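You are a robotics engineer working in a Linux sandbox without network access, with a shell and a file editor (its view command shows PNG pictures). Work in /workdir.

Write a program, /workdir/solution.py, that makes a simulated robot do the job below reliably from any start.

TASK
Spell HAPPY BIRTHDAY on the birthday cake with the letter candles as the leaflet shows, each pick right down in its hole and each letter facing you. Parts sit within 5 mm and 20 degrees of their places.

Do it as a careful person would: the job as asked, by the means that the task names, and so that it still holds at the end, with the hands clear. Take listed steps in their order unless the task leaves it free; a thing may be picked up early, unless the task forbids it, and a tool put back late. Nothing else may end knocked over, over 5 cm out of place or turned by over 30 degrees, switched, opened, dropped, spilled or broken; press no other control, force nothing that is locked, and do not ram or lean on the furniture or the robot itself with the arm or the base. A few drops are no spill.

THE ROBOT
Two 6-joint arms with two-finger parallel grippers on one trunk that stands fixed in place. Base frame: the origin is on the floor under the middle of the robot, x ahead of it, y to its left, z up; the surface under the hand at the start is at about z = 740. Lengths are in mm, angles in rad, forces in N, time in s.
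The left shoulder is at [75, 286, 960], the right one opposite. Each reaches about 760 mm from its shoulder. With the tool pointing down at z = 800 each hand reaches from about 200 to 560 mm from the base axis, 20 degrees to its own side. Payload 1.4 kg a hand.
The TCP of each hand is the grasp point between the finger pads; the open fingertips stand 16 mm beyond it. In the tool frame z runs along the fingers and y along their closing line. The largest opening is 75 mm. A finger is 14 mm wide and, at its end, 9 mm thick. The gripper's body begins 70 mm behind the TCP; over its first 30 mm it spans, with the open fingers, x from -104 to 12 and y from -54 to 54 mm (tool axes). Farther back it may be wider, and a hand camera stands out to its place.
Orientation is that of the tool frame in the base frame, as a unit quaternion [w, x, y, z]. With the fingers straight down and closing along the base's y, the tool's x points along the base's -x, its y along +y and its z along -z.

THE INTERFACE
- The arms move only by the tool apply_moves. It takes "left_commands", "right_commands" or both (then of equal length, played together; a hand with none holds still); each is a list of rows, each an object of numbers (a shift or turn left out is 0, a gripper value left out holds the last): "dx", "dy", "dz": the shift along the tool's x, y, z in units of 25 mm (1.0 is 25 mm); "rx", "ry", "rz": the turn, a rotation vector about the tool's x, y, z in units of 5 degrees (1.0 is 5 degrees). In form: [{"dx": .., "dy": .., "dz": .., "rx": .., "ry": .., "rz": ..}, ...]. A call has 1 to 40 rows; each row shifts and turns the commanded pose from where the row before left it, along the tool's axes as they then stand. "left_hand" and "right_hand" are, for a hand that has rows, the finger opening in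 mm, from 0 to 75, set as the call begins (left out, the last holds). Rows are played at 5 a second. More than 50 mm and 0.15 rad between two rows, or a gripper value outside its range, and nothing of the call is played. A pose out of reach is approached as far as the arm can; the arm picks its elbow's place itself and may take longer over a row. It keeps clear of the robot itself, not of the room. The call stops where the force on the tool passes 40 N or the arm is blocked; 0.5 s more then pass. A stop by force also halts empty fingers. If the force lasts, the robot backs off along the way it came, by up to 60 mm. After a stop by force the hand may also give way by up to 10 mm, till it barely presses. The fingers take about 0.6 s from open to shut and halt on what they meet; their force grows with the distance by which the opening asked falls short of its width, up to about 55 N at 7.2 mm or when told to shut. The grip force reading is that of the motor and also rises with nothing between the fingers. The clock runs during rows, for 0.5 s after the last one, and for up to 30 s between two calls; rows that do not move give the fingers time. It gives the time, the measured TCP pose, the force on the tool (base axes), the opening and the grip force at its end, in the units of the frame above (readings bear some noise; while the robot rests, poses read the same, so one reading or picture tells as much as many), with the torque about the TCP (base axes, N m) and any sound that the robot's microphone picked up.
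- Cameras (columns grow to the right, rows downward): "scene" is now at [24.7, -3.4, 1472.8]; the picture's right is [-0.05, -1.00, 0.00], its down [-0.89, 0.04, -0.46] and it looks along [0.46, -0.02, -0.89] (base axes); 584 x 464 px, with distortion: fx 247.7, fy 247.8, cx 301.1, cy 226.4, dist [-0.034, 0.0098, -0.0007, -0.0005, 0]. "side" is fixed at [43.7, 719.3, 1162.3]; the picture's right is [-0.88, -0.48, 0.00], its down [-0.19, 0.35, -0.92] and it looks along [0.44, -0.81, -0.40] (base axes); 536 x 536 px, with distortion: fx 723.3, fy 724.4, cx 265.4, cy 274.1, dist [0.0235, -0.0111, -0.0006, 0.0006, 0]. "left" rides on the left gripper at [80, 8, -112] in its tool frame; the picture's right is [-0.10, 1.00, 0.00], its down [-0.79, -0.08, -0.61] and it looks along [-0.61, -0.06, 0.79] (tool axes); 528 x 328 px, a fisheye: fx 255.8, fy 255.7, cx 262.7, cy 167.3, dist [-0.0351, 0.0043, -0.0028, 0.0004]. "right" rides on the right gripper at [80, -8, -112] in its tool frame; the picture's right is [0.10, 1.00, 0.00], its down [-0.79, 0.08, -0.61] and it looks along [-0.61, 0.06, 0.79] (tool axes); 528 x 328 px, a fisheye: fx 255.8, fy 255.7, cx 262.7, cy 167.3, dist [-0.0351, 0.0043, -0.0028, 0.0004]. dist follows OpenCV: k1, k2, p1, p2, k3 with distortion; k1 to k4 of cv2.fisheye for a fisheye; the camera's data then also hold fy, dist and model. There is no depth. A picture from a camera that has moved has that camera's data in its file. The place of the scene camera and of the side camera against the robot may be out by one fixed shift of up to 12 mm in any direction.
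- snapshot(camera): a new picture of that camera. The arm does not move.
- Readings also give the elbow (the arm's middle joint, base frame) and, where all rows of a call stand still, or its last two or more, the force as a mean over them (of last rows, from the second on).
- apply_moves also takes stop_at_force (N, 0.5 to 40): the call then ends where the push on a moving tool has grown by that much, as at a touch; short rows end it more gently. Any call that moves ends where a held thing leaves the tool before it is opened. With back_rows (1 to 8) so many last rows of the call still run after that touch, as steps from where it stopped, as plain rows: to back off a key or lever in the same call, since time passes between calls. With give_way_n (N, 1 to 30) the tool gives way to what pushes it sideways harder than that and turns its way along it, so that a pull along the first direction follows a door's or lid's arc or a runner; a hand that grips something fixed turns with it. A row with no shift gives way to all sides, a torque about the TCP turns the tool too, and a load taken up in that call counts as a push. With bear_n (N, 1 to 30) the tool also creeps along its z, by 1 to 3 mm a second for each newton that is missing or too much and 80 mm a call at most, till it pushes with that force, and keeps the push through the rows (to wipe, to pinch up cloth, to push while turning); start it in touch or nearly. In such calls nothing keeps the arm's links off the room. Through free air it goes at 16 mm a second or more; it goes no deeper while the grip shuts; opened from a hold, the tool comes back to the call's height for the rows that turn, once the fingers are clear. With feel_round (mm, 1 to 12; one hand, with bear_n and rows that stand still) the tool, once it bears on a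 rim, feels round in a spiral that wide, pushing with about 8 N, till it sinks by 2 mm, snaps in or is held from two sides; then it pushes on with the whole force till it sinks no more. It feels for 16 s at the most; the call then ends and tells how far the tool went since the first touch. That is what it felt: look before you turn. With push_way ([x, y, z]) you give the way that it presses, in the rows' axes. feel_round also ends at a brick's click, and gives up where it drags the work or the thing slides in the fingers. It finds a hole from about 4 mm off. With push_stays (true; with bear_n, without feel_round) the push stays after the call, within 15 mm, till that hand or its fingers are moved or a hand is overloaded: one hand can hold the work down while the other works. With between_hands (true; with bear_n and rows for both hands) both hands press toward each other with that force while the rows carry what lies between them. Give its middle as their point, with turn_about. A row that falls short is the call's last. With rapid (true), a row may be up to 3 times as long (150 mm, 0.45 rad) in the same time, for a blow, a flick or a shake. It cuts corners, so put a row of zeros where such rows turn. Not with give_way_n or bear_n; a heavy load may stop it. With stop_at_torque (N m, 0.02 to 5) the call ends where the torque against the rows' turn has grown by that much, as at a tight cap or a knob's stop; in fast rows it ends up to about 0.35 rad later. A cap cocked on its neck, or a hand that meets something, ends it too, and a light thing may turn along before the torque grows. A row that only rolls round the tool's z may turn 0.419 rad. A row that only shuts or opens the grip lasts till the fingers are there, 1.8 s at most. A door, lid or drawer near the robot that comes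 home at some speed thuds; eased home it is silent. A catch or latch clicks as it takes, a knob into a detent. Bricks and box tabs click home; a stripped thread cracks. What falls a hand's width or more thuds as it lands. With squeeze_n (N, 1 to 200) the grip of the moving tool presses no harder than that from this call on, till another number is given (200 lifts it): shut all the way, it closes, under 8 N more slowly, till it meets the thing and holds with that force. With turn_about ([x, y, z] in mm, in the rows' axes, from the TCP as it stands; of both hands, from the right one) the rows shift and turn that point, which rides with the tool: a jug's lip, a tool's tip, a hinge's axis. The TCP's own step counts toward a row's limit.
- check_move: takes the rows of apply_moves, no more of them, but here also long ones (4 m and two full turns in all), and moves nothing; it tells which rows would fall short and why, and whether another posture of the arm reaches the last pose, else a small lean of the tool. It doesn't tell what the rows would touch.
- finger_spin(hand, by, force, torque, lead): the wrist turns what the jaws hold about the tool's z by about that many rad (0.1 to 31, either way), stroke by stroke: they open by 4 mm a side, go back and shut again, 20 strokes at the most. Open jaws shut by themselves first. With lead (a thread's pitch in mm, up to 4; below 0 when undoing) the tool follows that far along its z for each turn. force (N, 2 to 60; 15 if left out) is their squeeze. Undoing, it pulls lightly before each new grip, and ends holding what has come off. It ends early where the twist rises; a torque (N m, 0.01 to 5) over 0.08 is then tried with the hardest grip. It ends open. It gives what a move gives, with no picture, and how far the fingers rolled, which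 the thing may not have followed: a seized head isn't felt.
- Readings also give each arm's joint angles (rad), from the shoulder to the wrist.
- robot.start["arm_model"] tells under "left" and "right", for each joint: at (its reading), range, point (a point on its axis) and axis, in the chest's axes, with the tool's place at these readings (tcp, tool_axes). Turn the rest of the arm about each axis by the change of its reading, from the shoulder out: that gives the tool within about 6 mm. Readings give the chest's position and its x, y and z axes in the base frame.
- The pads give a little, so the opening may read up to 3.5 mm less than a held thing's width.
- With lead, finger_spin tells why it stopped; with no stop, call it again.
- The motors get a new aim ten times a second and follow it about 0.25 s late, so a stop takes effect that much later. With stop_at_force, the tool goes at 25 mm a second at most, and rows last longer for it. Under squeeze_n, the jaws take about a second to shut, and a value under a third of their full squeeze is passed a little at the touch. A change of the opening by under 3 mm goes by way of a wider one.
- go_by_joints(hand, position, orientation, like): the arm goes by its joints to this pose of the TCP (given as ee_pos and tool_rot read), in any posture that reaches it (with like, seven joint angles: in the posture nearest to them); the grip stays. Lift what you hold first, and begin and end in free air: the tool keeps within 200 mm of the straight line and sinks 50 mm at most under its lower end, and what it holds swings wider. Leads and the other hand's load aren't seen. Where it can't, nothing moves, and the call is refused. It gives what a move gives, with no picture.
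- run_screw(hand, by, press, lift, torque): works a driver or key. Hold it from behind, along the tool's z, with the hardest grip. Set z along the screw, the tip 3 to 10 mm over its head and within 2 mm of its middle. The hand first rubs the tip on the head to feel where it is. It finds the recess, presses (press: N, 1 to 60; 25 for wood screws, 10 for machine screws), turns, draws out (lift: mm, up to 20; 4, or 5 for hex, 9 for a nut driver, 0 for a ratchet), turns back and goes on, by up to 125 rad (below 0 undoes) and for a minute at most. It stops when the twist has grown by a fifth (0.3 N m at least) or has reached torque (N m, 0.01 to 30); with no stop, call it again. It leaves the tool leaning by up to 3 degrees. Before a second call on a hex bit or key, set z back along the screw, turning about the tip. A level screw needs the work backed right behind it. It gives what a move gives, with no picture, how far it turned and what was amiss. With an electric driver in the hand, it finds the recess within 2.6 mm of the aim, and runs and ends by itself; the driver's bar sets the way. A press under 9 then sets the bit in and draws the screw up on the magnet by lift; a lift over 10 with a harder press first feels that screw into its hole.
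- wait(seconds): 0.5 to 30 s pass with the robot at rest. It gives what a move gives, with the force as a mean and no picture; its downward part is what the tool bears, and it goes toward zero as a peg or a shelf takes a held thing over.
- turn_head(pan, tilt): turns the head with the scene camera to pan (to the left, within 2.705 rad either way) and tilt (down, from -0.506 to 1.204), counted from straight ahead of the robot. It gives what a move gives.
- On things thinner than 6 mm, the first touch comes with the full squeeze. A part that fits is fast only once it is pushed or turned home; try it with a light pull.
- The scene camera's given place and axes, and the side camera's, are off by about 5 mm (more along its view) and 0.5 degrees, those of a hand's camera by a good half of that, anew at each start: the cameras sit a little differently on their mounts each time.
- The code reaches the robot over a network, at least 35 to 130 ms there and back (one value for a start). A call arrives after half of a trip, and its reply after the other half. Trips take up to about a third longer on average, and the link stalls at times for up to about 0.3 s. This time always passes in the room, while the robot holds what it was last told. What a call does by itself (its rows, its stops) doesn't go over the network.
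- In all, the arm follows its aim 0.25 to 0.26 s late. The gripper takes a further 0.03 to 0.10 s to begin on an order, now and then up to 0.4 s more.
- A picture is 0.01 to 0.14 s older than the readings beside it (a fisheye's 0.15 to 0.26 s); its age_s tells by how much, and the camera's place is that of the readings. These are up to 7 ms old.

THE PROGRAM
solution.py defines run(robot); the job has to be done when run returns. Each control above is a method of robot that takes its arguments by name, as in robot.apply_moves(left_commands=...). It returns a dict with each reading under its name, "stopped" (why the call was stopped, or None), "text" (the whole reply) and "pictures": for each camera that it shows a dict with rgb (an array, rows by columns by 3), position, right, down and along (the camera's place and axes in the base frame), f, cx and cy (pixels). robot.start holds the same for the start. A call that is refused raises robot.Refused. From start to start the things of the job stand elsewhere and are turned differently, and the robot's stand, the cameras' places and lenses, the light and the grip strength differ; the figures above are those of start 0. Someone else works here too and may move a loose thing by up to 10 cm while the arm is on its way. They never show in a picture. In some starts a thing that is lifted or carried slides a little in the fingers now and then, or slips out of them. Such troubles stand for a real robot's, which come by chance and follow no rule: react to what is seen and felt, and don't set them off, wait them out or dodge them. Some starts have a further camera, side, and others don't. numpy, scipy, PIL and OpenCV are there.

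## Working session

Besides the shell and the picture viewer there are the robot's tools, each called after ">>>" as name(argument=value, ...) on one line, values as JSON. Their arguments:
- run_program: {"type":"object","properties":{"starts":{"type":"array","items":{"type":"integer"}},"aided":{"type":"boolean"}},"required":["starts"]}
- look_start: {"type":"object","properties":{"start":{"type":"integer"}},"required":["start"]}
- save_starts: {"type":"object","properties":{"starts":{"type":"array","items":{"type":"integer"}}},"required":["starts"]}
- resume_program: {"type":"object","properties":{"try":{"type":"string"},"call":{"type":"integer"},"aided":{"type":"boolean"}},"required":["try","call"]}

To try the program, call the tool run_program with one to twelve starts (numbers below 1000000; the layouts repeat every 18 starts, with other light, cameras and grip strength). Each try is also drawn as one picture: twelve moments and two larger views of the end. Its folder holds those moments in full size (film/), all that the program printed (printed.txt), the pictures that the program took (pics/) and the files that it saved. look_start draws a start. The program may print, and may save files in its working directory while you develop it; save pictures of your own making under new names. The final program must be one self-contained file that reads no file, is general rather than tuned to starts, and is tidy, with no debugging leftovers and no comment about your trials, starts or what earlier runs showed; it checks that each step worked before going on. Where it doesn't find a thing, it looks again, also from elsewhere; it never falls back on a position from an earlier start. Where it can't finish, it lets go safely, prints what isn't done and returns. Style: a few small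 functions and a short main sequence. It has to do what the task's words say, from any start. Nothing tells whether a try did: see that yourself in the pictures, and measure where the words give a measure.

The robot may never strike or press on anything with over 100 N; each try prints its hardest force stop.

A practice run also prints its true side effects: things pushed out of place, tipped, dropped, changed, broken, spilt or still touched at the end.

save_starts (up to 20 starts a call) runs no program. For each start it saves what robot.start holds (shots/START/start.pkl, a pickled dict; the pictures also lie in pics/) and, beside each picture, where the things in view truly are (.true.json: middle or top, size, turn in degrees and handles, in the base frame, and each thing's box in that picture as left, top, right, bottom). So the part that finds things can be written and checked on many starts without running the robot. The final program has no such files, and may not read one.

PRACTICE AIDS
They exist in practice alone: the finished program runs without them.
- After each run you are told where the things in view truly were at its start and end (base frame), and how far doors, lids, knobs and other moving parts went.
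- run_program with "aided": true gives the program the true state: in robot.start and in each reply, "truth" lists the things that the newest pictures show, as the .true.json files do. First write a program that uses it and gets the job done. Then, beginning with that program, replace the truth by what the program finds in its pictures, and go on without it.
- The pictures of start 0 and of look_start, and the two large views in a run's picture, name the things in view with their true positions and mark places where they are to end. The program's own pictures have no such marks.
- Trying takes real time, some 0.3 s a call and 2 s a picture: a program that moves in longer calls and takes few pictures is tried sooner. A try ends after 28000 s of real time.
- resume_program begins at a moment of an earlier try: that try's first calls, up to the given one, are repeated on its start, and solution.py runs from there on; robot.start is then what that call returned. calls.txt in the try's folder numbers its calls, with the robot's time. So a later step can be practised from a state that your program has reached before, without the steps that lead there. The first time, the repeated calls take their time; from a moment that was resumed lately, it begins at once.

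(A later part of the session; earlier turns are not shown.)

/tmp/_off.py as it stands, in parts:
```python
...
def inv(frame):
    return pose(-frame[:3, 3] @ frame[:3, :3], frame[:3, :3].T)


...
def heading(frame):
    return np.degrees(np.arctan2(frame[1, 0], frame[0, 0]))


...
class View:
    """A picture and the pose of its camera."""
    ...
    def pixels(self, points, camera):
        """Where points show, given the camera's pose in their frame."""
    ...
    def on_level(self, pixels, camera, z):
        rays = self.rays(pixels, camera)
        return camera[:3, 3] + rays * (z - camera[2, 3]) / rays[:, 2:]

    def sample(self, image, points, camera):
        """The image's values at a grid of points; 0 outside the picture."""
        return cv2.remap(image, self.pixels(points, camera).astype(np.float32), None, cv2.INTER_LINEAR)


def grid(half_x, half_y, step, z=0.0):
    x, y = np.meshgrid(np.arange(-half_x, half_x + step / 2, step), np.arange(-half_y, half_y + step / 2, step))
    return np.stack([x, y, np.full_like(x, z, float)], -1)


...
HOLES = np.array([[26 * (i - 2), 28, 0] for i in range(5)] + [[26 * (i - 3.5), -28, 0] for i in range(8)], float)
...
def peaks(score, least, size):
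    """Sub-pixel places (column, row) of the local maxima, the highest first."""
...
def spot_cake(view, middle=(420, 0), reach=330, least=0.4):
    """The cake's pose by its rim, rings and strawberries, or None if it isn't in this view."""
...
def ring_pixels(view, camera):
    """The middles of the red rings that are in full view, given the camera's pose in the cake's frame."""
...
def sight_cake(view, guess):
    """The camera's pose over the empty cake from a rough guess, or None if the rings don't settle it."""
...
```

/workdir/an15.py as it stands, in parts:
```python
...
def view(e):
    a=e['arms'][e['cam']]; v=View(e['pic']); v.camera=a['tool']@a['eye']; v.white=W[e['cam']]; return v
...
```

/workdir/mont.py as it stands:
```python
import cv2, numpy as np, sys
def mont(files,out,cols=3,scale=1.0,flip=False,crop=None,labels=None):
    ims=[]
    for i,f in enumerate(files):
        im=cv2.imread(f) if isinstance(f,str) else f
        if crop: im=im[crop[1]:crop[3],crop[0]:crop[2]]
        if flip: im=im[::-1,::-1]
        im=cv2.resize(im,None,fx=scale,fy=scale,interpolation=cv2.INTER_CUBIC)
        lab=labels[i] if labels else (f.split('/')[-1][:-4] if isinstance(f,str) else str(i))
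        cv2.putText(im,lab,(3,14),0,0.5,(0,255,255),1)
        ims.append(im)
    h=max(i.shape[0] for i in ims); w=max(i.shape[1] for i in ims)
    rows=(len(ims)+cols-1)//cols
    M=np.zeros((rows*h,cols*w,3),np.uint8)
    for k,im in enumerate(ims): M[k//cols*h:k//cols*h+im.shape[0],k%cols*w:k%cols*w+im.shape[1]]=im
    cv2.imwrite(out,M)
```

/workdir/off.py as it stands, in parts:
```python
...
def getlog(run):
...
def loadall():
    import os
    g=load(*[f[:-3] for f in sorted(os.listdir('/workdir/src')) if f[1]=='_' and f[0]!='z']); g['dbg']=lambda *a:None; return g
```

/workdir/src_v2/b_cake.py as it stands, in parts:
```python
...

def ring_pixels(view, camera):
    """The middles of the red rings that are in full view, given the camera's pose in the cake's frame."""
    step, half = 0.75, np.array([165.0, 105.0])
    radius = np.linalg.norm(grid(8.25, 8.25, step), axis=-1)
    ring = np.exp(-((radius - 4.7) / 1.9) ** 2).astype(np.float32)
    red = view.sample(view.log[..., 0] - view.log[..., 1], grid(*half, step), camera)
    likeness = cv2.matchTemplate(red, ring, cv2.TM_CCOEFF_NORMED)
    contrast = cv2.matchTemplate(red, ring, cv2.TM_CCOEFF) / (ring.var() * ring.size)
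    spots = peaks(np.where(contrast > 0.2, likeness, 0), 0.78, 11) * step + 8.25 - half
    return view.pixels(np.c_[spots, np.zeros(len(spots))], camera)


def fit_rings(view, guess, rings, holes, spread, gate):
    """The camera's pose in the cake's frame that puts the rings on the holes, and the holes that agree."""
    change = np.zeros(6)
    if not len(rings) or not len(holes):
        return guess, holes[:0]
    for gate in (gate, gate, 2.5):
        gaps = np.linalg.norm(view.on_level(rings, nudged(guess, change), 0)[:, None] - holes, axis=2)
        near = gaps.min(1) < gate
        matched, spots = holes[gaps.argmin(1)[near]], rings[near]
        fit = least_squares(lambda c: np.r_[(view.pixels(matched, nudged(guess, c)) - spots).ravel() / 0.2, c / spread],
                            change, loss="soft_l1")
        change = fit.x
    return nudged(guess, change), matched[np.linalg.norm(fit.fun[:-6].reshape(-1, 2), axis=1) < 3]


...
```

```bash
cd /workdir && cat src/f_candle.py src/g_place.py src/dev.py src/exp9.py
```

```text
# ---------------------------------------------------------------- candles in a picture
# A candle's frame: x along its writing, y toward its back, z up from the point of its pick.

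MIDDLE = np.array([0.0, 0.0, 45.7])
IN_BLOCK, IN_CAKE = 20.0, 22.0  # how deep a pick stands in a hole
BOWL = [(-1, 0), (-1, 1), (0.25, 1), (0.8, 0.92), (1, 0.74), (0.8, 0.56), (0.25, 0.48), (-1, 0.48)]
STROKES = {
    "H": [[(-1, 0), (-1, 1)], [(1, 0), (1, 1)], [(-1, 0.5), (1, 0.5)]],
    "A": [[(-1, 0), (0, 1), (1, 0)], [(-0.6, 0.33), (0.6, 0.33)]],
    "P": [BOWL],
    "Y": [[(-1, 1), (0, 0.5), (1, 1)], [(0, 0.5), (0, 0)]],
    "B": [[(-1, 0), (-1, 1), (0.2, 1), (0.7, 0.92), (0.85, 0.76), (0.7, 0.6), (0.2, 0.52), (-1, 0.52)],
          [(0.2, 0.52), (0.8, 0.44), (1, 0.26), (0.8, 0.08), (0.3, 0), (-1, 0)]],
    "I": [[(0, 0), (0, 1)], [(-0.6, 0), (0.6, 0)], [(-0.6, 1), (0.6, 1)]],
    "R": [BOWL, [(0, 0.48), (1, 0)]],
    "T": [[(-1, 1), (1, 1)], [(0, 0), (0, 1)]],
    "D": [[(-1, 0), (-1, 1), (-0.1, 1), (0.65, 0.86), (1, 0.5), (0.65, 0.14), (-0.1, 0), (-1, 0)]]}
HUES = {"H": (0.61, 0.20), "A": (0.505, 0.405), "P": (0.20, 0.28), "Y": (0.25, 0.50), "B": (0.58, 0.30),
        "I": (0.34, 0.20), "R": (0.19, 0.415), "T": (0.48, 0.20), "D": (0.49, 0.307)}  # shares of red and green
ON_CAKE = [(0.333, 0.333), (0.42, 0.28)]
WOODS = [(0.39, 0.335), (0.44, 0.342), (0.425, 0.32), (0.47, 0.355)]


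def solids(letter):
    """The letter as convex pieces, each given by its corner points."""
    angles = np.arange(8) * np.pi / 4
    cap = np.array([[2.0 * np.cos(a), y, 2.0 * np.sin(a)] for a in angles for y in (-3.3, 3.3)])
    return np.array([np.concatenate([cap + MIDDLE + [7.6 * u, 0, 21.4 * (v - 0.5)] for u, v in ends])
                     for line in STROKES[letter] for ends in zip(line, line[1:])])


def tints(view):
    """For each letter, how well each pixel has its colour, from 0 to 1."""
    rgb = (view.rgb.astype(np.float32) + 3) / view.white
    hue, gaps = rgb[..., :2] / rgb.sum(2, keepdims=True) - 1 / 3, {}
    for name, shares in [*HUES.items(), *enumerate(view.backdrops)]:
        own = np.float32(shares) - 1 / 3
        deeper = np.maximum(hue @ own / (own @ own), 1)[..., None] if name in HUES and name != "D" else 1
        gaps[name] = np.linalg.norm(hue - deeper * own, axis=2)
    found = {}
    for letter in HUES:
        rival = np.min([gap for name, gap in gaps.items() if name != letter], 0)
        found[letter] = np.clip(0.5 + 1.2 * (rival - gaps[letter]) / (rival + gaps[letter]), 0, 1)
    found["D"] = np.minimum(found["D"] + found["B"], 1)  # in shade, brown can't be told from orange
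    return found


class Patch:
    """A small square of a picture round one letter, as a camera aimed straight at it would see it."""
    HALF, STEP = 26.0, 0.8

    def __init__(self, view, letter, point):
        ray = point - view.camera[:3, 3]
        self.distance, self.solids = np.linalg.norm(ray), solids(letter)
        facing = Rotation.align_vectors([ray, view.camera[:3, 0]], [[0, 0, 1], [1, 0, 0]], [np.inf, 1])[0]
        self.camera = pose(view.camera[:3, 3], facing.as_matrix())
        points = carry(self.camera, grid(self.HALF, self.HALF, self.STEP, self.distance))
        others = np.max([tint for name, tint in view.tints.items() if name not in (letter, "B", "D")], 0)
        self.seen = cv2.GaussianBlur(view.sample(view.tints[letter], points, view.camera), (0, 0), 0.8)
        self.weight = view.sample(1 - cv2.dilate(others, np.ones((3, 3))), points, view.camera)

    def drawn(self, candle):
        points = carry(inv(self.camera) @ candle, self.solids)
        fine = 3 * (points[..., :2] * self.distance / points[..., 2:] + self.HALF) / self.STEP + 1
        image = np.zeros(np.multiply(self.seen.shape, 3), np.uint8)
        for piece in np.int32(fine * 16):
            cv2.fillConvexPoly(image, cv2.convexHull(piece), 255, shift=4)
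        small = cv2.resize(image, self.seen.shape, interpolation=cv2.INTER_AREA)
        return cv2.GaussianBlur(small.astype(np.float32) / 255, (0, 0), 1.1)

    def overlap(self, candle):
        drawn = self.drawn(candle)
        return np.sum(self.weight * np.minimum(drawn, self.seen)) / (np.sum(self.weight * np.maximum(drawn, self.seen)) + 20)


def fit_candle(views, letter, guess, spread, rounds=6):
    """The candle's pose that best explains the pictures, and how well it does in the worst of them (0 to 1)."""
    centred = guess @ pose(MIDDLE)
    patches = [Patch(view, letter, centred[:3, 3]) for view in views]

    def placed(change):
        return nudged(centred, change) @ pose(-MIDDLE)

    def misses(change):
        images = [0.7 * patch.weight * (patch.drawn(placed(change)) - patch.seen) for patch in patches]
        return np.r_[np.ravel(images), change / spread]

    change, steps = np.zeros(6), np.diag([3, 3, 3, 0.7, 0.7, 0.7])
    for _ in range(rounds):
        slopes = np.transpose([(misses(change + step) - misses(change - step)) / (2 * step.sum()) for step in steps])
        step = np.linalg.lstsq(slopes, -misses(change), rcond=None)[0]
        change = min((change + size * step for size in (0, 0.5, 1, 2, 4)), key=lambda c: np.sum(misses(c) ** 2))
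    STATE["patches"] = patches  #DEV
    return placed(change), min(patch.overlap(placed(change)) for patch in patches)


def blobs(view, letter, frame, half):
    """Where the letter's colour gathers on a level rectangle, the strongest place first."""
    step = 1.5
    plan = view.sample(view.tints[letter], carry(frame, grid(*half, step)), view.camera)
    spots = peaks(ndimage.gaussian_filter(plan, 9 / step, mode="constant"), 0.15, 15) * step - half
    return carry(frame, np.c_[spots, np.zeros(len(spots))])


def standing(view, letter, block):
    """The pose of a candle that stands on a block, or None."""
    level = shifted(block, MIDDLE - [0, 0, IN_BLOCK])
    fits = [fit_candle([view], letter, flat(*spot[:2], heading(block), BLOCK_TOP - IN_BLOCK), [2, 2, 10, 10, 10, 2])
            for spot in blobs(view, letter, level, BLOCK)[:3]]
    candle, overlap = max(fits, key=lambda fit: fit[1], default=(None, 0))
    STATE["overlap"] = [round(float(f[1]), 2) for f in fits]  #DEV
    return candle if overlap > 0.5 else None


# ---------------------------------------------------------------- taking a candle

WORDS = "HAPPYBIRTHDAY"
GRIP = 51.0  # how far above the pick's point the fingers hold a letter
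OUTLOOKS = [(-30, 25), (-10, 25), (-50, 20), (-30, 10), (10, 15), (-60, 10), (-10, 40), (-70, 25)]


def survey(room, arm, point, yaw, skip=0):
    """A hand's picture of a place from its front; with skip, from elsewhere."""
    park(*(other for other in room.arms if other is not arm))
    for aside, lean in np.roll(OUTLOOKS, -skip, 0):
        if reach(arm, viewpoint(arm, point, attitude(yaw + 90 + arm.side * aside, lean), 235), opening=75):
            return arm.look()
    raise Trouble(f"the {arm.hand} hand can't get a look")


def take_stock(room, arm, attempt):
    """The candles that stand on an arm's block, by letter, and the picture that shows them."""
    block = room.blocks[arm]
    tag("survey", block=block)  #DEV
    front = survey(room, arm, carry(block, [0, -15, 20]), heading(block), 2 * attempt)
    candles = {letter: standing(front, letter, block) for letter in room.stock[arm]}
    room.stock[arm] = {letter for letter, candle in candles.items() if candle is not None}
    return {letter: candles[letter] for letter in room.stock[arm]}, front


def approach(arm, candle, mouth):
    """Bring the open hand over a candle, in the easiest grip that also serves at the hole's mouth.
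    Gives the tool's pose at the grip, in the candle's frame, and its skew, by which the candle spins as the grip shuts."""
    options = []
    for skew, lean in product((0, 15, -15, 30, -30, 45, -45), (20, 28, 12, 4)):
        hold = pose([0, 0, GRIP], attitude(90 - 90 * arm.side, lean))
        grip = flat(0, 0, skew, 0) @ hold
        stops = ([shifted(candle, way) @ grip for way in ([0, 0, 55], [-7, 0, -4], [0, 0, 80])]
                 + [shifted(mouth, [0, 0, z]) @ hold for z in (55, -40)])
        route = [arm.solve(stop, 0.08) for stop in stops]
        if all(joints is not None for joints in route):
            stretch = max(0, *(1 - joints[2] for joints in route))
            options.append((abs(skew) / 15 + abs(lean - 20) / 8 + 12 * stretch, skew, grip, stops))
    for _, skew, grip, stops in sorted(options, key=lambda option: option[0]):
        if reach(arm, *stops, opening=26 + abs(skew) / 4):
            dbg("grip", skew, round(np.degrees(np.arccos(-grip[2, 2]))), "checks", STATE.pop("checks", 0))  #DEV
            return grip, skew
    raise Trouble(f"the {arm.hand} hand can't reach the candle")


def squared(held):
    """A candle's pose in the tool's frame, once the fingers have squared it up between them."""
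    back = np.array([0, np.sign(held[1, 1]), 0])
    up = held[:3, 2] * [1, 0, 1] / np.linalg.norm(held[[0, 2], 2])
    return pose(carry(held, MIDDLE) * [1, 0, 1], np.transpose([np.cross(back, up), back, up])) @ pose(-MIDDLE)


def refit(views, letter, candle, spread):
    """The upright pose of a candle that should stand near a known one."""
    candle, overlap = fit_candle(views, letter, candle, spread)
    dbg("fit", STATE["tag"], candle[:3, 3], round(heading(candle)), round(overlap, 2))  #DEV
    if overlap < 0.17:
        raise Trouble(f"the {letter} isn't where it should be")
    return flat(*carry(candle, MIDDLE)[:2], heading(candle), candle[2, 3])


def grasp(arm, letter, candle, front, mouth):
    """Grip a standing candle."""
    dbg("standing", candle[:3, 3], round(heading(candle)), nearest(letter, candle))  #DEV
    grip, skew = approach(arm, candle, mouth)
    tag("above", letter=letter, candle=candle)  #DEV
    above = arm.look()
    candle = refit([front, above], letter, candle, [1, 1, 3, 6, 6, 6])
    move({arm: candle @ grip}, straight=True, step=12)
    settle(arm, candle @ grip, 1.5)
    tag("at", letter=letter, candle=candle)  #DEV
    candle = refit([above, arm.look()], letter, candle, [1, 1, 2, 2, 2, 2])
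    settle(arm, candle @ grip, 2)
    play({arm: [arm.aim] * 5}, opening=0, squeeze_n=20)
    if not 4 < arm.width < 11:
        dbg("width", arm.width)  #DEV
        let_go(arm)
        raise Trouble(f"the fingers haven't shut on the {letter}")
    arm.held = squared(inv(arm.tool()) @ candle @ flat(0, 0, skew, 0))
    arm.origin = arm.tool() @ arm.held @ pose([0, 0, IN_BLOCK])


def let_go(arm):
    """Ease off, open the fingers and lift the hand."""
    move({arm: arm.tool()}, rest=2)
    arm.held = None
    play({arm: [arm.aim] * 3}, opening=min(arm.width + 13, 75))
    rise(arm)


def fetch(room, hole, attempt):
    """Draw the letter for a hole out of its block. Gives the arm that holds it."""
    letter = WORDS[hole]
    for arm in room.arms:
        if letter in room.stock[arm]:
            candles, front = take_stock(room, arm, attempt)
            if letter in candles:
                grasp(arm, letter, candles[letter], front, room.cake @ pose(HOLES[hole]))
                room.stock[arm].remove(letter)
                rise(arm)
                return arm
    raise Trouble(f"no {letter} is to be seen")


def tow_block(room, arm, attempt):
    """Draw a block by its middlemost candle to where the hand gets at all of them, by 42 mm at the most."""
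    block = room.blocks[arm]
    nearest_x = carry(block, [[-60, -50, 0], [60, -50, 0]])[:, 0].min()
    farthest = np.linalg.norm((carry(block, [[-52, 20, 0], [52, 20, 0]]) - arm.pivots[0])[:, :2], axis=1).max()
    need = max(245 - nearest_x, 0) - max(farthest - 505, 0)
    way = np.clip(room.towed[arm] + need, -42, 42) - room.towed[arm]
    dbg("tow?", arm.hand, round(nearest_x), round(farthest), round(way))  #DEV
    if abs(way) < 15:
        return
    candles, front = take_stock(room, arm, attempt)
    offsets = {letter: (candle - block)[:2, 3] for letter, candle in candles.items()}
    if offsets:
        letter = min(offsets, key=lambda name: abs(offsets[name][1]) - 0.5 * np.sign(way) * offsets[name][0])
        grasp(arm, letter, candles[letter], front, shifted(candles[letter], [way, 0, 40]))
        goal, room.towed[arm] = shifted(arm.tool(), [way, 0, 0]), room.towed[arm] + way
        with suppress(Trouble):
            for _ in range(3):
                steer(arm, 0.9 * (goal - arm.tool())[:3, 3], step=4)
                dbg("tow", letter, (goal - arm.tool())[:3, 3], "lag", (arm.tool() - arm.tool(arm.aim))[:3, 3], arm.force)  #DEV
        let_go(arm)
        room.look()


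# ---------------------------------------------------------------- putting it in

def find_tip(arm, view):
    """Move the held candle's point the shortest way onto the line of sight where the picture shows it."""
    step, eye = 0.25, arm.eye()
    y, z = np.meshgrid(np.arange(-12, 12.1, step), np.arange(-25, 28, step))
    tan = np.clip(view.log[..., 1] - view.log[..., 2], -0.1, 0.7)
    seen = view.sample(tan, carry(arm.held, np.stack([0 * y, y, z], -1)), eye)
    y, z = np.meshgrid(np.arange(-3.5, 3.6, step), np.arange(-7, 11, step))
    pick = cv2.GaussianBlur(np.float32(np.abs(y) < 1.3 * np.clip(z / 5, -1, 1)), (0, 0), 0.6 / step)
    spots = peaks(cv2.matchTemplate(seen, pick, cv2.TM_CCOEFF_NORMED), 0.8, 9) * step + [3.5 - 12, 7 - 25]
    dbg("aisle tip", np.r_[0, spots[0]] if len(spots) else None, "w", arm.width, nearest(STATE["info"]["letter"], arm.tool()))  #DEV
    if not len(spots):
        raise Trouble("the pick's point isn't to be seen")
    ray = carry(arm.held, [0, *spots[0]]) - eye[:3, 3]
    arm.held = pose(eye[:3, 3] + ray * (ray @ (arm.held - eye)[:3, 3]) / (ray @ ray), arm.held[:3, :3])


def by_rings(view, cake, holes):
    """The cake's pose, refined by the rings of these holes."""
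    guess = inv(cake) @ view.camera
    camera, matched = fit_rings(view, guess, ring_pixels(view, guess), holes, np.array([0.3, 0.3, 0.7, 3, 3, 3]), 9)
    dbg("rings", len(matched), (camera - guess)[:3, 3], np.degrees(rotvec(camera @ inv(guess))))  #DEV
    return view.camera @ inv(camera)


def lower(arm, mouth):
    """Lower the pick by short steps that keep it over the hole, and push it home. Tells whether it went in."""
    def tip():
        return (arm.tool() @ arm.held - mouth)[:3, 3]

    def blocked():
        return (arm.tool() - arm.tool(arm.aim))[2, 3] > 12

    move({arm: shifted(mouth, [0, 0, 16]) @ inv(arm.held)}, straight=True, step=10)
    path = [tip()]  #DEV
    for _ in range(10):
        if tip()[2] < 3.5 or blocked():
            break
        steer(arm, np.r_[-0.7 * tip()[:2], -3.5])
        path.append(tip())  #DEV
    steer(arm, np.r_[-0.4 * tip()[:2], -18], step=4)
    for _ in range(4):
        path.append(tip())  #DEV
        if blocked():
            break
        steer(arm, [0, 0, -12], step=4)
    dbg("lower", *path[-4:], "push", (inv(mouth) @ arm.tool() @ arm.held)[:3, 3], "lag", (arm.tool() - arm.tool(arm.aim))[:3, 3])  #DEV
    return tip()[2] < -16


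def put_back(arm):
    """Return a held candle to its block."""
    with suppress(Trouble):
        rise(arm)
        move({arm: shifted(arm.origin, [0, 0, 60]) @ inv(arm.held)})
        for aside in (0, 2, -2, 4, -4):
            if lower(arm, arm.origin @ pose([aside, 0, 0])):
                break
    let_go(arm)


def seated(view, cake, hole):
    """Whether a picture shows the right letter standing in a hole."""
    view.backdrops = ON_CAKE
    overlap = fit_candle([view], WORDS[hole], cake @ pose(HOLES[hole] - [0, 0, IN_CAKE]), [1, 1, 3, 1, 1, 1.5])[1]
    dbg("seated", hole, round(overlap, 2))  #DEV
    return overlap > 0.25


def put(room, arm, hole):
    """Put the held candle into its hole. The camera looks along the row, so it takes aim from between the rows."""
    letter, (x, y, _), free = WORDS[hole], HOLES[hole], HOLES[hole:]
    move({arm: room.cake @ pose([np.clip(x, -55, 55), 0, 52]) @ inv(arm.held)})
    tag("station", letter=letter, held=arm.held, cake=room.cake, hole=hole)  #DEV
    view = arm.look()
    seen = spot_cake(view, room.cake[:2, 3], 250, 0.3)
    if seen is None or apart(seen, room.cake) > 16:
        raise Trouble("the cake has moved")
    cake = by_rings(view, room.cake, free)
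    for _ in range(5):
        move({arm: cake @ pose([x, y - 20 * np.sign(y), 14]) @ inv(arm.held)}, straight=True, step=15)
        tag("aisle", letter=letter, held=arm.held, cake=cake, hole=hole)  #DEV
        view = arm.look()
        find_tip(arm, view)
        cake = by_rings(view, cake, free)
        mouth = cake @ pose(HOLES[hole])
        if lower(arm, mouth):
            break
        tag("miss", letter=letter, held=arm.held, cake=cake, hole=hole)  #DEV
        view = arm.look()
        camera, ray = inv(by_rings(view, cake, free)) @ view.camera, carry(inv(arm.eye()), arm.held[:3, 3])
        dbg("MISS", (inv(arm.held) @ pose(carry(arm.eye(), -ray * camera[2, 3] / (camera[2, :3] @ ray))))[:3, 3], nearest(letter, mouth))  #DEV
        arm.held = pose(carry(arm.eye(), -ray * camera[2, 3] / (camera[2, :3] @ ray)), arm.held[:3, :3])
        move({arm: shifted(mouth, [0, 0, 14]) @ inv(arm.held)}, straight=True, step=8)
    else:
        raise Trouble("the pick doesn't find its hole")
    let_go(arm)
    room.cake = flat(*cake[:2, 3], heading(cake))
    tag("up", letter=letter, cake=cake, hole=hole)  #DEV
    if not seated(arm.look(), cake, hole):
        raise Trouble(f"the {letter} doesn't stand in its hole")
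    dbg("placed", nearest(letter, mouth))  #DEV


# ---------------------------------------------------------------- the job

def arrange(room, attempt):
    """Bring the blocks and the cake to where the hands can work on them."""
    for arm in room.arms:
        tow_block(room, arm, attempt)
    face_cake(room)


def proofread(room, holes):
    """Those of these holes in which neither hand's camera sees the right letter stand."""
    for arm in room.arms:
        if holes:
            tag("final", cake=room.cake)  #DEV
            view = survey(room, arm, carry(room.cake, [0, 0, 20]), heading(room.cake), 1)
            holes = [hole for hole in holes if not seated(view, room.cake, hole)]
    return holes


def set_candle(room, hole):
    """Get one letter into its hole; after a trouble, look anew and try again."""
    dbg("=====", hole, WORDS[hole], STATE["t"])  #DEV
    for attempt in range(5):
        try:
            if attempt:
                room.look()
            arm = next((arm for arm in room.arms if arm.holds()), None)
            if arm is None:
                if attempt and not proofread(room, [hole]):
                    return
                if attempt or not hole:
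                    arrange(room, attempt)
                arm = fetch(room, hole, attempt)
            return put(room, arm, hole)
        except (Trouble, room.robot.Refused) as trouble:
            reason = trouble
            report(room, hole, trouble)  #DEV
    raise Trouble(reason)


def run(robot):
    arms = [Arm(robot, hand) for hand in ("left", "right")]
    missing = list(range(len(WORDS)))
    try:
        park(*arms)
        tag("calib")  #DEV
        room = Room(robot, arms, calibrate(robot, arms))
        for hole in range(len(WORDS)):
            set_candle(room, hole)
            missing.remove(hole)
        missing = proofread(room, range(len(WORDS)))
    except (Trouble, robot.Refused) as trouble:
        print(f"Stopped: {trouble}.")
    with suppress(Trouble, robot.Refused):
        for arm in arms:
            if arm.holds():
                put_back(arm)
        park(*arms)
    if missing:
        print("Not done:", ", ".join(f"{WORDS[hole]} in hole {hole + 1}" for hole in missing))
    else:
        print("The cake reads HAPPY BIRTHDAY.")

# ---------------------------------------------------------------- development only
import pickle as _pickle, time as _time
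np.set_printoptions(precision=1, suppress=True, linewidth=200)
LOG = []
_dev = open("dev.txt", "w")
def dbg(*a):
    print(*a, file=_dev, flush=True)
STATE = {"verbose": True, "arms": {}, "truth": None, "tag": "", "t": 0}
def trace_move(arm, reply):
    STATE["arms"][arm.hand] = dict(read=arm.read, aim=arm.aim, joints=arm.joints, width=arm.width, force=arm.force, errors=arm.errors.copy(), tool=arm.tool(), eye=arm.eye(), white=arm.white)
    STATE["t"] = reply["t"]
    extra = [l for l in reply['text'].split('\n') if not l.startswith(('t:', 'left_', 'right_', 'chest', 'head', 'left joints allow', 'right joints allow', 'stops so far'))]
    LOG.append(("move", arm.hand, reply["t"], dict(STATE["arms"][arm.hand]), extra))
    if STATE["verbose"] or extra:
        dbg("   ", arm.hand[0], reply["t"], arm.tool()[:3, 3], "err", arm.read[:3, 3] - arm.told[:3, 3], np.degrees(rotvec(arm.read @ inv(arm.told))), "F", arm.force, "w", arm.width, reply[arm.hand + "_grip_force"], extra or "")
def trace_snap(camera, reply):
    STATE["truth"] = reply.get("truth")
    p = dict(reply["pictures"][camera]); p["png"] = cv2.imencode(".png", np.asarray(p.pop("rgb")))[1]
    LOG.append(("snap", camera, p, {h: dict(a) for h, a in STATE["arms"].items()}, reply.get("truth"), STATE["tag"], STATE["t"], dict(STATE.get("info", {}))))
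def tag(text, **info):
    STATE["tag"] = text; STATE["info"] = info
def true_thing(name):
    t = [t for t in STATE["truth"] if name in t["name"]][0]
    return pose([*t["centre"][:2], t["foot_top_z"][1]], turn("z", t["yaw"]))
def save_log(robot):
    _pickle.dump((dict(robot.start), LOG), open("log.pkl", "wb"))
COLOUR = dict(H="red", A="yellow", P="blue", Y="green", B="orange", I="purple", R="teal", T="pink", D="brown")
def nearest(letter, frame):
    ts = [t for t in STATE["truth"] or [] if COLOUR[letter] + " letter" in t["name"]]
    if not ts: return None
    t = min(ts, key=lambda t: np.linalg.norm(t["centre"] - frame[:3, 3]))
    return t["centre"], t["yaw"], t["tilt"]
def report(room, hole, trouble):
    print(hole, WORDS[hole], str(trouble)[:90]); dbg('TROUBLE', trouble, [(a.tool()[:3, 3], a.width) for a in room.arms]); tag('trouble', letter=WORDS[hole], hole=hole)
    for a in room.arms:
        if abs(a.tool()[1, 3]) < 470 or a.tool()[2, 3] < 950: a.look()
    dbg([(x['name'][:6], x['centre'], x['yaw'], x['tilt']) for x in STATE['truth'] or [] if x['tilt'] > 7 or 'letter' not in x['name']])
job = run
def main(robot):
    STATE['verbose']=False
    job(robot); tag('scene'); snap(robot,'scene')
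```

```bash
cd /workdir && cat off.py show3.py final.py; ls runs | tail -20
```

```text
import pickle,glob,sys,os,time
from mont import mont
def load(*parts):
    g={}
    src=''.join(open('/workdir/src/'+p+'.py').read() for p in parts)+open('/workdir/src/dev.py').read().replace('open("dev.txt", "w")','__import__("sys").stdout')
    open('/tmp/_off.py','w').write(src)
    exec(compile(src,'/tmp/_off.py','exec'),g); return g
def getlog(run):
    import cv2
    st,L=pickle.load(open(f'/workdir/runs/{run}/log.pkl','rb'))
    S=[]
    for l in L:
        if l[0]=='snap':
            p=dict(l[2]); p['rgb']=cv2.imdecode(p['png'],1)
            S.append(dict(cam=l[1],pic=p,arms=l[3],truth=l[4],tag=l[5],t=l[6],info=l[7]))
    return st,S,L
def whites(S,g):
    import numpy as np
    W={}
    for h in('left','right'):
        w=[]
        for e in S:
            if e['cam']==h and 'white' in e['arms'].get(h,{}) and e['tag']!='calib': W[h]=e['arms'][h]['white']; break
            if e['cam']==h and e['tag'] in('calib','cake','') and len(w)<5:
                v=g['View'](e['pic']); px=v.log[100:170,200:330].reshape(-1,3); b=px.sum(1); px=px[(b>np.percentile(b,50))]; px=np.median(px,0); w.append(px-px[1])
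        else: W[h]=np.exp(np.median(w,0)).astype(np.float32) if w else g['WHITE']
    return W
def mkview(e,W,g):
    a=e['arms'][e['cam']]; v=g['View'](e['pic']); v.camera=a['tool']@a['eye']; v.white=W[e['cam']]; return v
def loadall():
    import os
    g=load(*[f[:-3] for f in sorted(os.listdir('/workdir/src')) if f[1]=='_' and f[0]!='z']); g['dbg']=lambda *a:None; return g
# usage: show3.py cols scale x0 y0 x1 y1 RUN:tagregex:letterregex[:first:last] ...
import sys,re
from off import *
a=sys.argv[1:7]; ims=[];lab=[]
for spec in sys.argv[7:]:
    p=spec.split(':'); st,S,L=getlog(p[0])
    E=[(k,e) for k,e in enumerate(S) if re.fullmatch(p[1],e['tag']) and re.fullmatch(p[2],e['info'].get('letter','')+str(e['info'].get('hole',''))) and (e['cam']!='scene')!=('scene' in p[1])]
    if len(p)>3: E=E[int(p[3]):int(p[4])]
    for k,e in E:
        im=e['pic']['rgb'][:,:,::-1]; im=im[int(a[3]):int(a[5]),int(a[2]):int(a[4])]
        ims.append((im if e['cam']=='scene' else im[::-1,::-1]).copy()); lab.append(f"{p[0][9:]}/{k} {e['tag']} {e['info'].get('letter','')}")
mont(ims,'v/a.png',cols=int(a[0]),scale=float(a[1]),labels=lab)
from off import *
import numpy as np
g=loadall(); globals().update({k:v for k,v in g.items() if k[0]!='_'})
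for run in sorted(os.path.basename(d) for d in glob.glob('runs/'+sys.argv[1]+'*')):
    st,S,L=getlog(run); e=S[-1]
    if not e['truth']: continue
    ck=[t for t in e['truth'] if 'birthday' in t['name']]
    if not ck: continue
    tc=flat(*ck[0]['centre'][:2],ck[0]['yaw']); out=[]
    for h,l in enumerate(WORDS):
        ts=[t for t in e['truth'] if COLOUR[l]+' letter' in t['name'] and np.linalg.norm(carry(inv(tc),t['centre'])[:2]-HOLES[h][:2])<5]
        out.append(f"{l}{wrap(ts[0]['yaw']-ck[0]['yaw']):+.0f}"+('' if ts[0]['centre'][2]==807 else f"z{ts[0]['centre'][2]}") if ts else l+'??')
    print(run,ck[0]['yaw'],*out)
012_start23
012_start24
012_start25
012_start26
012_start27
012_start28
012_start29
013_start13
013_start17
013_start6
014_start6
015_start6
016_start14
017_start15
018_start31
018_start35
018_start41
018_start42
018_start44
018_start46
```

```bash
cd /workdir && cat > an30.py <<'E'
from off import *
import numpy as np
g=loadall(); globals().update({k:v for k,v in g.items() if k[0]!='_'})
np.set_printoptions(precision=2,suppress=True,linewidth=200)
st,S,L=getlog(sys.argv[1])
print(len(S),[ (e['cam'][0]) for e in S])
cake=None; ims=[]
for k,e in enumerate(S[:int(sys.argv[2])]):
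    if e['cam']=='scene':
        cake=spot_cake(View(e['pic'])); print(k,'scene',cake[:3,3],heading(cake)); continue
    a=e['arms'][e['cam']]; view=View(e['pic']); view.camera=a['tool']@a['eye']
    camera=inv(cake)@view.camera
    step, half = 0.75, np.array([165.0, 105.0])
    radius = np.linalg.norm(grid(8.25, 8.25, step), axis=-1)
    ring = np.exp(-((radius - 4.7) / 1.9) ** 2).astype(np.float32)
    red = view.sample(view.log[..., 0] - view.log[..., 1], grid(*half, step), camera)
    likeness = cv2.matchTemplate(red, ring, cv2.TM_CCOEFF_NORMED)
    contrast = cv2.matchTemplate(red, ring, cv2.TM_CCOEFF) / (ring.var() * ring.size)
    p=peaks(likeness,0.5,11).round().astype(int)[:18]
    print(k,e['cam'],sight_cake(view,camera) is not None,len(ring_pixels(view,camera)))
    print('   ',likeness[p[:,1],p[:,0]]); print('   ',contrast[p[:,1],p[:,0]])
    ims.append(np.dstack([np.clip(red*200+50,0,255).astype(np.uint8)]*3))
mont(ims[:6],'v/a.png',cols=3,scale=1)
E
python an30.py 018_start46 9
```

```text
30 ['s', 'l', 'l', 'l', 'l', 'l', 'l', 's', 'l', 'l', 'l', 'l', 'l', 'l', 's', 'l', 'l', 'l', 'l', 'l', 'l', 's', 'l', 'l', 'l', 'l', 'l', 'l', 's', 's']
0 scene [514. -22. 800.] 158.99999999999997
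1 left False 8
    [0.96 0.95 0.92 0.91 0.91 0.9  0.87 0.86 0.77 0.77 0.75 0.72 0.69 0.58 0.53 0.53 0.52 0.52]
    [0.52 0.63 0.42 0.43 0.34 0.36 0.28 0.29 0.21 0.24 0.21 0.27 0.18 0.12 0.15 0.01 0.45 0.01]
2 left False 11
    [0.93 0.93 0.92 0.92 0.91 0.91 0.89 0.88 0.82 0.82 0.81 0.73 0.66]
    [0.4  0.52 0.53 0.44 0.51 0.52 0.3  0.36 0.38 0.32 0.37 0.23 0.34]
3 left False 6
    [0.95 0.93 0.91 0.91 0.86 0.79 0.78 0.77 0.74 0.72 0.72 0.68 0.66 0.54]
    [0.45 0.48 0.43 0.37 0.31 0.27 0.29 0.27 0.22 0.25 0.17 0.21 0.2  0.  ]
4 left False 8
    [1.   1.   1.   1.   1.   0.98 0.98 0.98 0.98 0.98 0.98 0.98 0.98 0.98 0.98 0.98 0.98 0.98]
    [0. 0. 0. 0. 0. 0. 0. 0. 0. 0. 0. 0. 0. 0. 0. 0. 0. 0.]
5 left False 9
    [1.   1.   1.   1.   0.98 0.98 0.98 0.98 0.98 0.98 0.98 0.96 0.96 0.94 0.94 0.94 0.92 0.9 ]
    [0.   0.   0.   0.   0.   0.   0.   0.   0.   0.   0.   0.   0.   0.51 0.39 0.51 0.42 0.33]
6 left False 4
    [0.93 0.91 0.88 0.83 0.77 0.72 0.72 0.71 0.7  0.66 0.66 0.65 0.63 0.51 0.51]
    [0.41 0.33 0.29 0.28 0.24 0.21 0.17 0.12 0.25 0.15 0.11 0.21 0.14 0.02 0.07]
7 scene [514. -22. 800.] 158.99999999999997
8 left False 9
    [0.96 0.95 0.92 0.92 0.92 0.9  0.87 0.87 0.79 0.75 0.75 0.73 0.72 0.6  0.57 0.54 0.53 0.51]
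    [0.52 0.62 0.35 0.34 0.44 0.43 0.28 0.29 0.23 0.21 0.25 0.15 0.22 0.01 0.13 0.   0.15 0.46]
```

View /workdir/v/a.png

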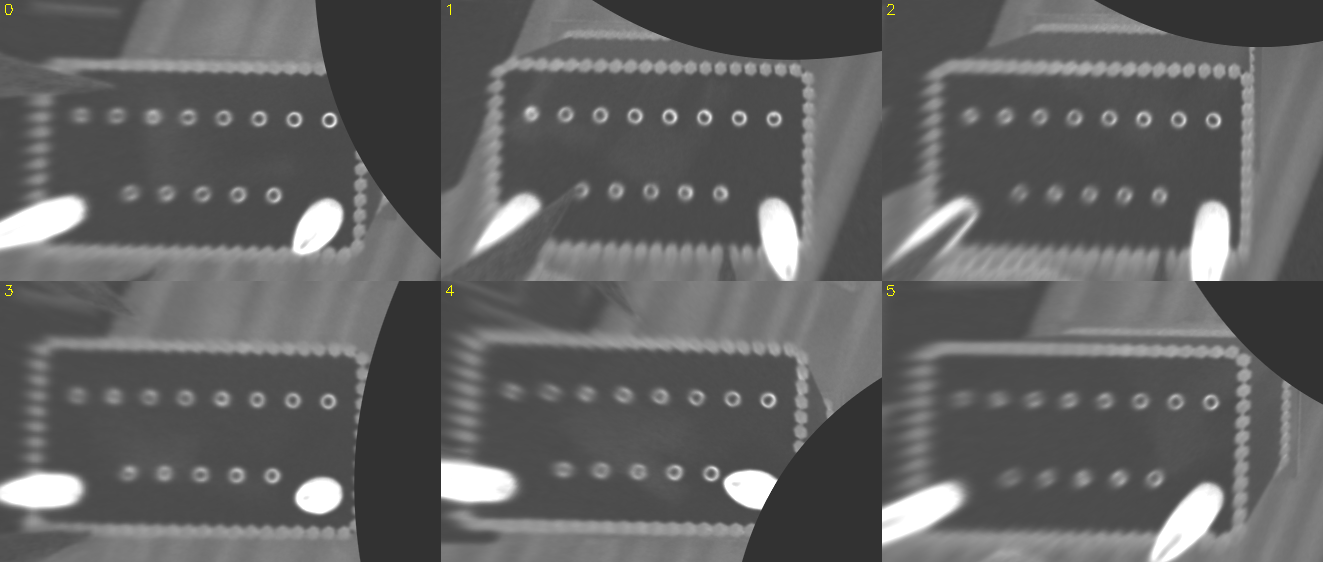

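```bash
cd /workdir && cat > an31.py <<'E'
from off import *
import numpy as np
g=loadall(); globals().update({k:v for k,v in g.items() if k[0]!='_'})
np.set_printoptions(precision=2,suppress=True,linewidth=200)
old=g['ring_pixels']
def new(view, camera):
    step, half = 0.75, np.array([165.0, 105.0])
    red = view.sample(view.log[..., 0] - view.log[..., 1], grid(*half, step), camera)
    radius, scores = np.linalg.norm(grid(10.5, 10.5, step), axis=-1), []
    for width in (1.9, 3.6):
        ring = np.exp(-((radius - 4.4) / width) ** 2).astype(np.float32)
        contrast = cv2.matchTemplate(red, ring, cv2.TM_CCOEFF) / (ring.var() * ring.size)
        scores.append(cv2.matchTemplate(red, ring, cv2.TM_CCOEFF_NORMED) * (contrast > 0.12))
    spots = peaks(np.max(scores, 0), TH, 11) * step + 10.5 - half
    return view.pixels(np.c_[spots, np.zeros(len(spots))], camera)
TH=0.85
for run in sys.argv[1:]:
    st,S,L=getlog(run); cake=None; out={'old':[], 'new':[]}; res={'old':[], 'new':[]}
    for k,e in enumerate(S[:18]):
        if e['tag']!='calib': continue
        if e['cam']=='scene': cake=spot_cake(View(e['pic'])); continue
        a=e['arms'][e['cam']]; view=View(e['pic']); view.camera=a['tool']@a['eye']
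        for n,f in(('old',old),('new',new)):
            g['ring_pixels']=f
            cam=sight_cake(view,inv(cake)@view.camera)
            if cam is None: out[n].append('-'); continue
            r=f(view,cam); d=np.linalg.norm(r[:,None]-view.pixels(HOLES,cam),axis=2).min(1)
            out[n].append(f"{(d<2).sum()}"+(f"+{(d>=2).sum()}" if (d>=2).any() else '')); res[n]+=list(d[d<2])
    for n in out: print(run,n,*out[n],np.round(np.sqrt(np.mean(np.square(res[n]))),2) if res[n] else '')
E
python an31.py 018_start46 018_start31 018_start35 018_start41 018_start42 018_start44 012_start23 012_start24 012_start25 012_start26 012_start27 2>&1 | cut -c1-160
```

```text
018_start46 old - - - - - - - - - - - - - - - 
018_start46 new 13 - 13 12 12 11 13 - 13 11 - 11 13 12 11 0.15
018_start31 old 12 10 12 13 13 12 9 12 - 12 13 13 13 13 13 0.12
018_start31 new 12 - 12 13 13 13 9 12 - 13 13 13 13 13 13 0.12
018_start35 old 12 12 9 11 - 13 11 12 11 13 13 11 12 9 - 11 0.1
018_start35 new 13 12 11 12 13 13 12 12 12 13 13 11 12 12 12 11 0.1
018_start41 old 11 - 12 13 13 10 12 13 - - 11 - 13 - 12 - 0.09
018_start41 new 11 - 12 13 13 10 12 13 - - 12 12 13 - 12 - 0.11
018_start42 old 10 12 13 13 11 12 11 13 - 11 13 - 13 12 12 12 0.12
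018_start42 new 12 12 13 13 13 13 11 13 - 13 13 12 13 12 13 13 0.12
018_start44 old - 13 13 12 - 12 12 13 - 12 - 13 10 - - 12 0.09
018_start44 new 13 13 13 12 - 13 13 13 13 12 13 13 11 - - 13 0.1
012_start23 old - 11 13 13 - 12 - 13 - 10 - 12 - 12 - 13 0.08
012_start23 new - 11 13 13 13 12 12 13 - 10 - - - 12 12 13 0.1
012_start24 old 12 11 13 13 11 12 10 13 - 13 13 - 13 12 13 13 0.11
012_start24 new 12 11 13 13 13 13 10 13 - 13 13 11 13 12 13 13 0.11
012_start25 old 12 12 12 13 12 12 11 13 12 13 12 11 13 13 0.12
012_start25 new 13 12 12 13 13 12 12 13 12 13 13 13 13 13 0.12
012_start26 old 13 13 13 11 - 13 12 13 - 13 13 11 - 13 13 12 0.1
012_start26 new 13 13 13 11 12 13 13 13 13 13 13 11 - 13 13 12 0.09
012_start27 old 13 12 13 13 13 13 13 9+1 12 9+1 12 9 12 - - 0.09
012_start27 new 13 12 13 13 13 13 13 10 13 - 12 11 13 12 - 0.1
```

```bash
cd /workdir && python - <<'E'
import re
p='src/b_cake.py'; s=open(p).read()
a=s.index('def ring_pixels'); b=s.index('def fit_rings')
s=s[:a]+'''def ring_pixels(view, camera):
    """The middles of the red rings in full view, sharp or blurred, given the camera's pose in the cake's frame."""
    step, half = 0.75, np.array([165.0, 105.0])
    red = view.sample(view.log[..., 0] - view.log[..., 1], grid(*half, step), camera)
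    radius, scores = np.linalg.norm(grid(10.5, 10.5, step), axis=-1), []
    for width in (1.9, 3.6):
        ring = np.exp(-((radius - 4.4) / width) ** 2).astype(np.float32)
        contrast = cv2.matchTemplate(red, ring, cv2.TM_CCOEFF) / (ring.var() * ring.size)
        scores.append(cv2.matchTemplate(red, ring, cv2.TM_CCOEFF_NORMED) * (contrast > 0.12))
    spots = peaks(np.max(scores, 0), 0.83, 11) * step + 10.5 - half
    return view.pixels(np.c_[spots, np.zeros(len(spots))], camera)


'''+s[b:]
open(p,'w').write(s)
E
cat > an32.py <<'E'
from off import *
import numpy as np
g=loadall(); globals().update({k:v for k,v in g.items() if k[0]!='_'})
np.set_printoptions(precision=1,suppress=True,linewidth=200)
ims=[];lab=[]
for run in sys.argv[1:]:
    st,S,L=getlog(run); cake=None
    for k,e in enumerate(S[:18]):
        if e['tag']!='calib': continue
        if e['cam']=='scene': cake=spot_cake(View(e['pic'])); continue
        a=e['arms'][e['cam']]; view=View(e['pic']); view.camera=a['tool']@a['eye']
        guess=inv(cake)@view.camera
        if sight_cake(view,guess) is None:
            r=ring_pixels(view,guess); print(run,k,e['cam'],len(r))
            im=view.sample(view.rgb,grid(165,105,1),guess)[:,:,::-1].copy()
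            for p in view.on_level(r,guess,0): cv2.circle(im,(int(p[0]+165),int(p[1]+105)),8,(0,160,0),1)
            for p in HOLES: cv2.circle(im,(int(p[0]+165),int(p[1]+105)),1,(255,0,0),-1)
            ims.append(im); lab.append(run[9:]+'/'+str(k))
mont(ims[:16],'v/a.png',cols=4,scale=1,labels=lab[:16])
E
python an32.py 018_start46 018_start31 018_start41 018_start44 012_start23 012_start27
```

```text
018_start46 9 left 11
018_start46 12 left 12
018_start31 2 left 12
018_start31 10 right 11
018_start41 2 left 10
018_start41 10 right 11
018_start41 11 right 0Traceback (most recent call last):
  File "/workdir/an32.py", line 16, in <module>
    for p in view.on_level(r,guess,0): cv2.circle(im,(int(p[0]+165),int(p[1]+105)),8,(0,160,0),1)
             ~~~~~~~~~~~~~^^^^^^^^^^^
  File "/tmp/_off.py", line 294, in on_level
    rays = self.rays(pixels, camera)
  File "/tmp/_off.py", line 290, in rays
    rays = np.c_[undistort(flat, np.eye(3), self.dist).reshape(-1, 2), np.ones(len(flat))]
                 ^^^^^^^^^^^^^^^^^^^^^^^^^^^^^^^^^^^^^^^^^^^^^
AttributeError: 'NoneType' object has no attribute 'reshape'
```

View /workdir/v/a.png

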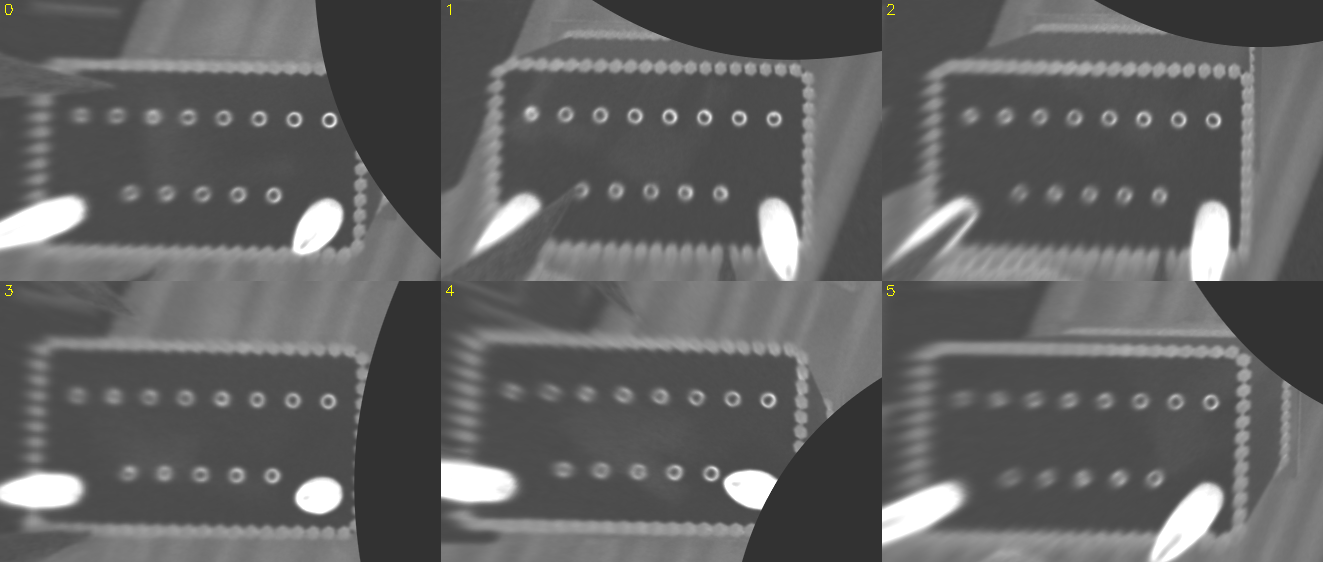

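```bash
cd /workdir && sed -i 's/for p in view.on_level(r,guess,0):/for p in (view.on_level(r,guess,0) if len(r) else []):/' an32.py && python an32.py 018_start46 018_start31 018_start41 018_start44 012_start23 012_start27 | tr '\n' ';'
```

```text
018_start46 9 left 11;018_start46 12 left 12;018_start31 2 left 12;018_start31 10 right 11;018_start41 2 left 10;018_start41 10 right 11;018_start41 11 right 0;018_start41 15 right 13;018_start41 17 right 2;018_start44 16 right 7;012_start23 11 left 5;012_start23 13 right 13;012_start23 14 right 9;012_start27 11 right 13;012_start27 16 right 10;
```

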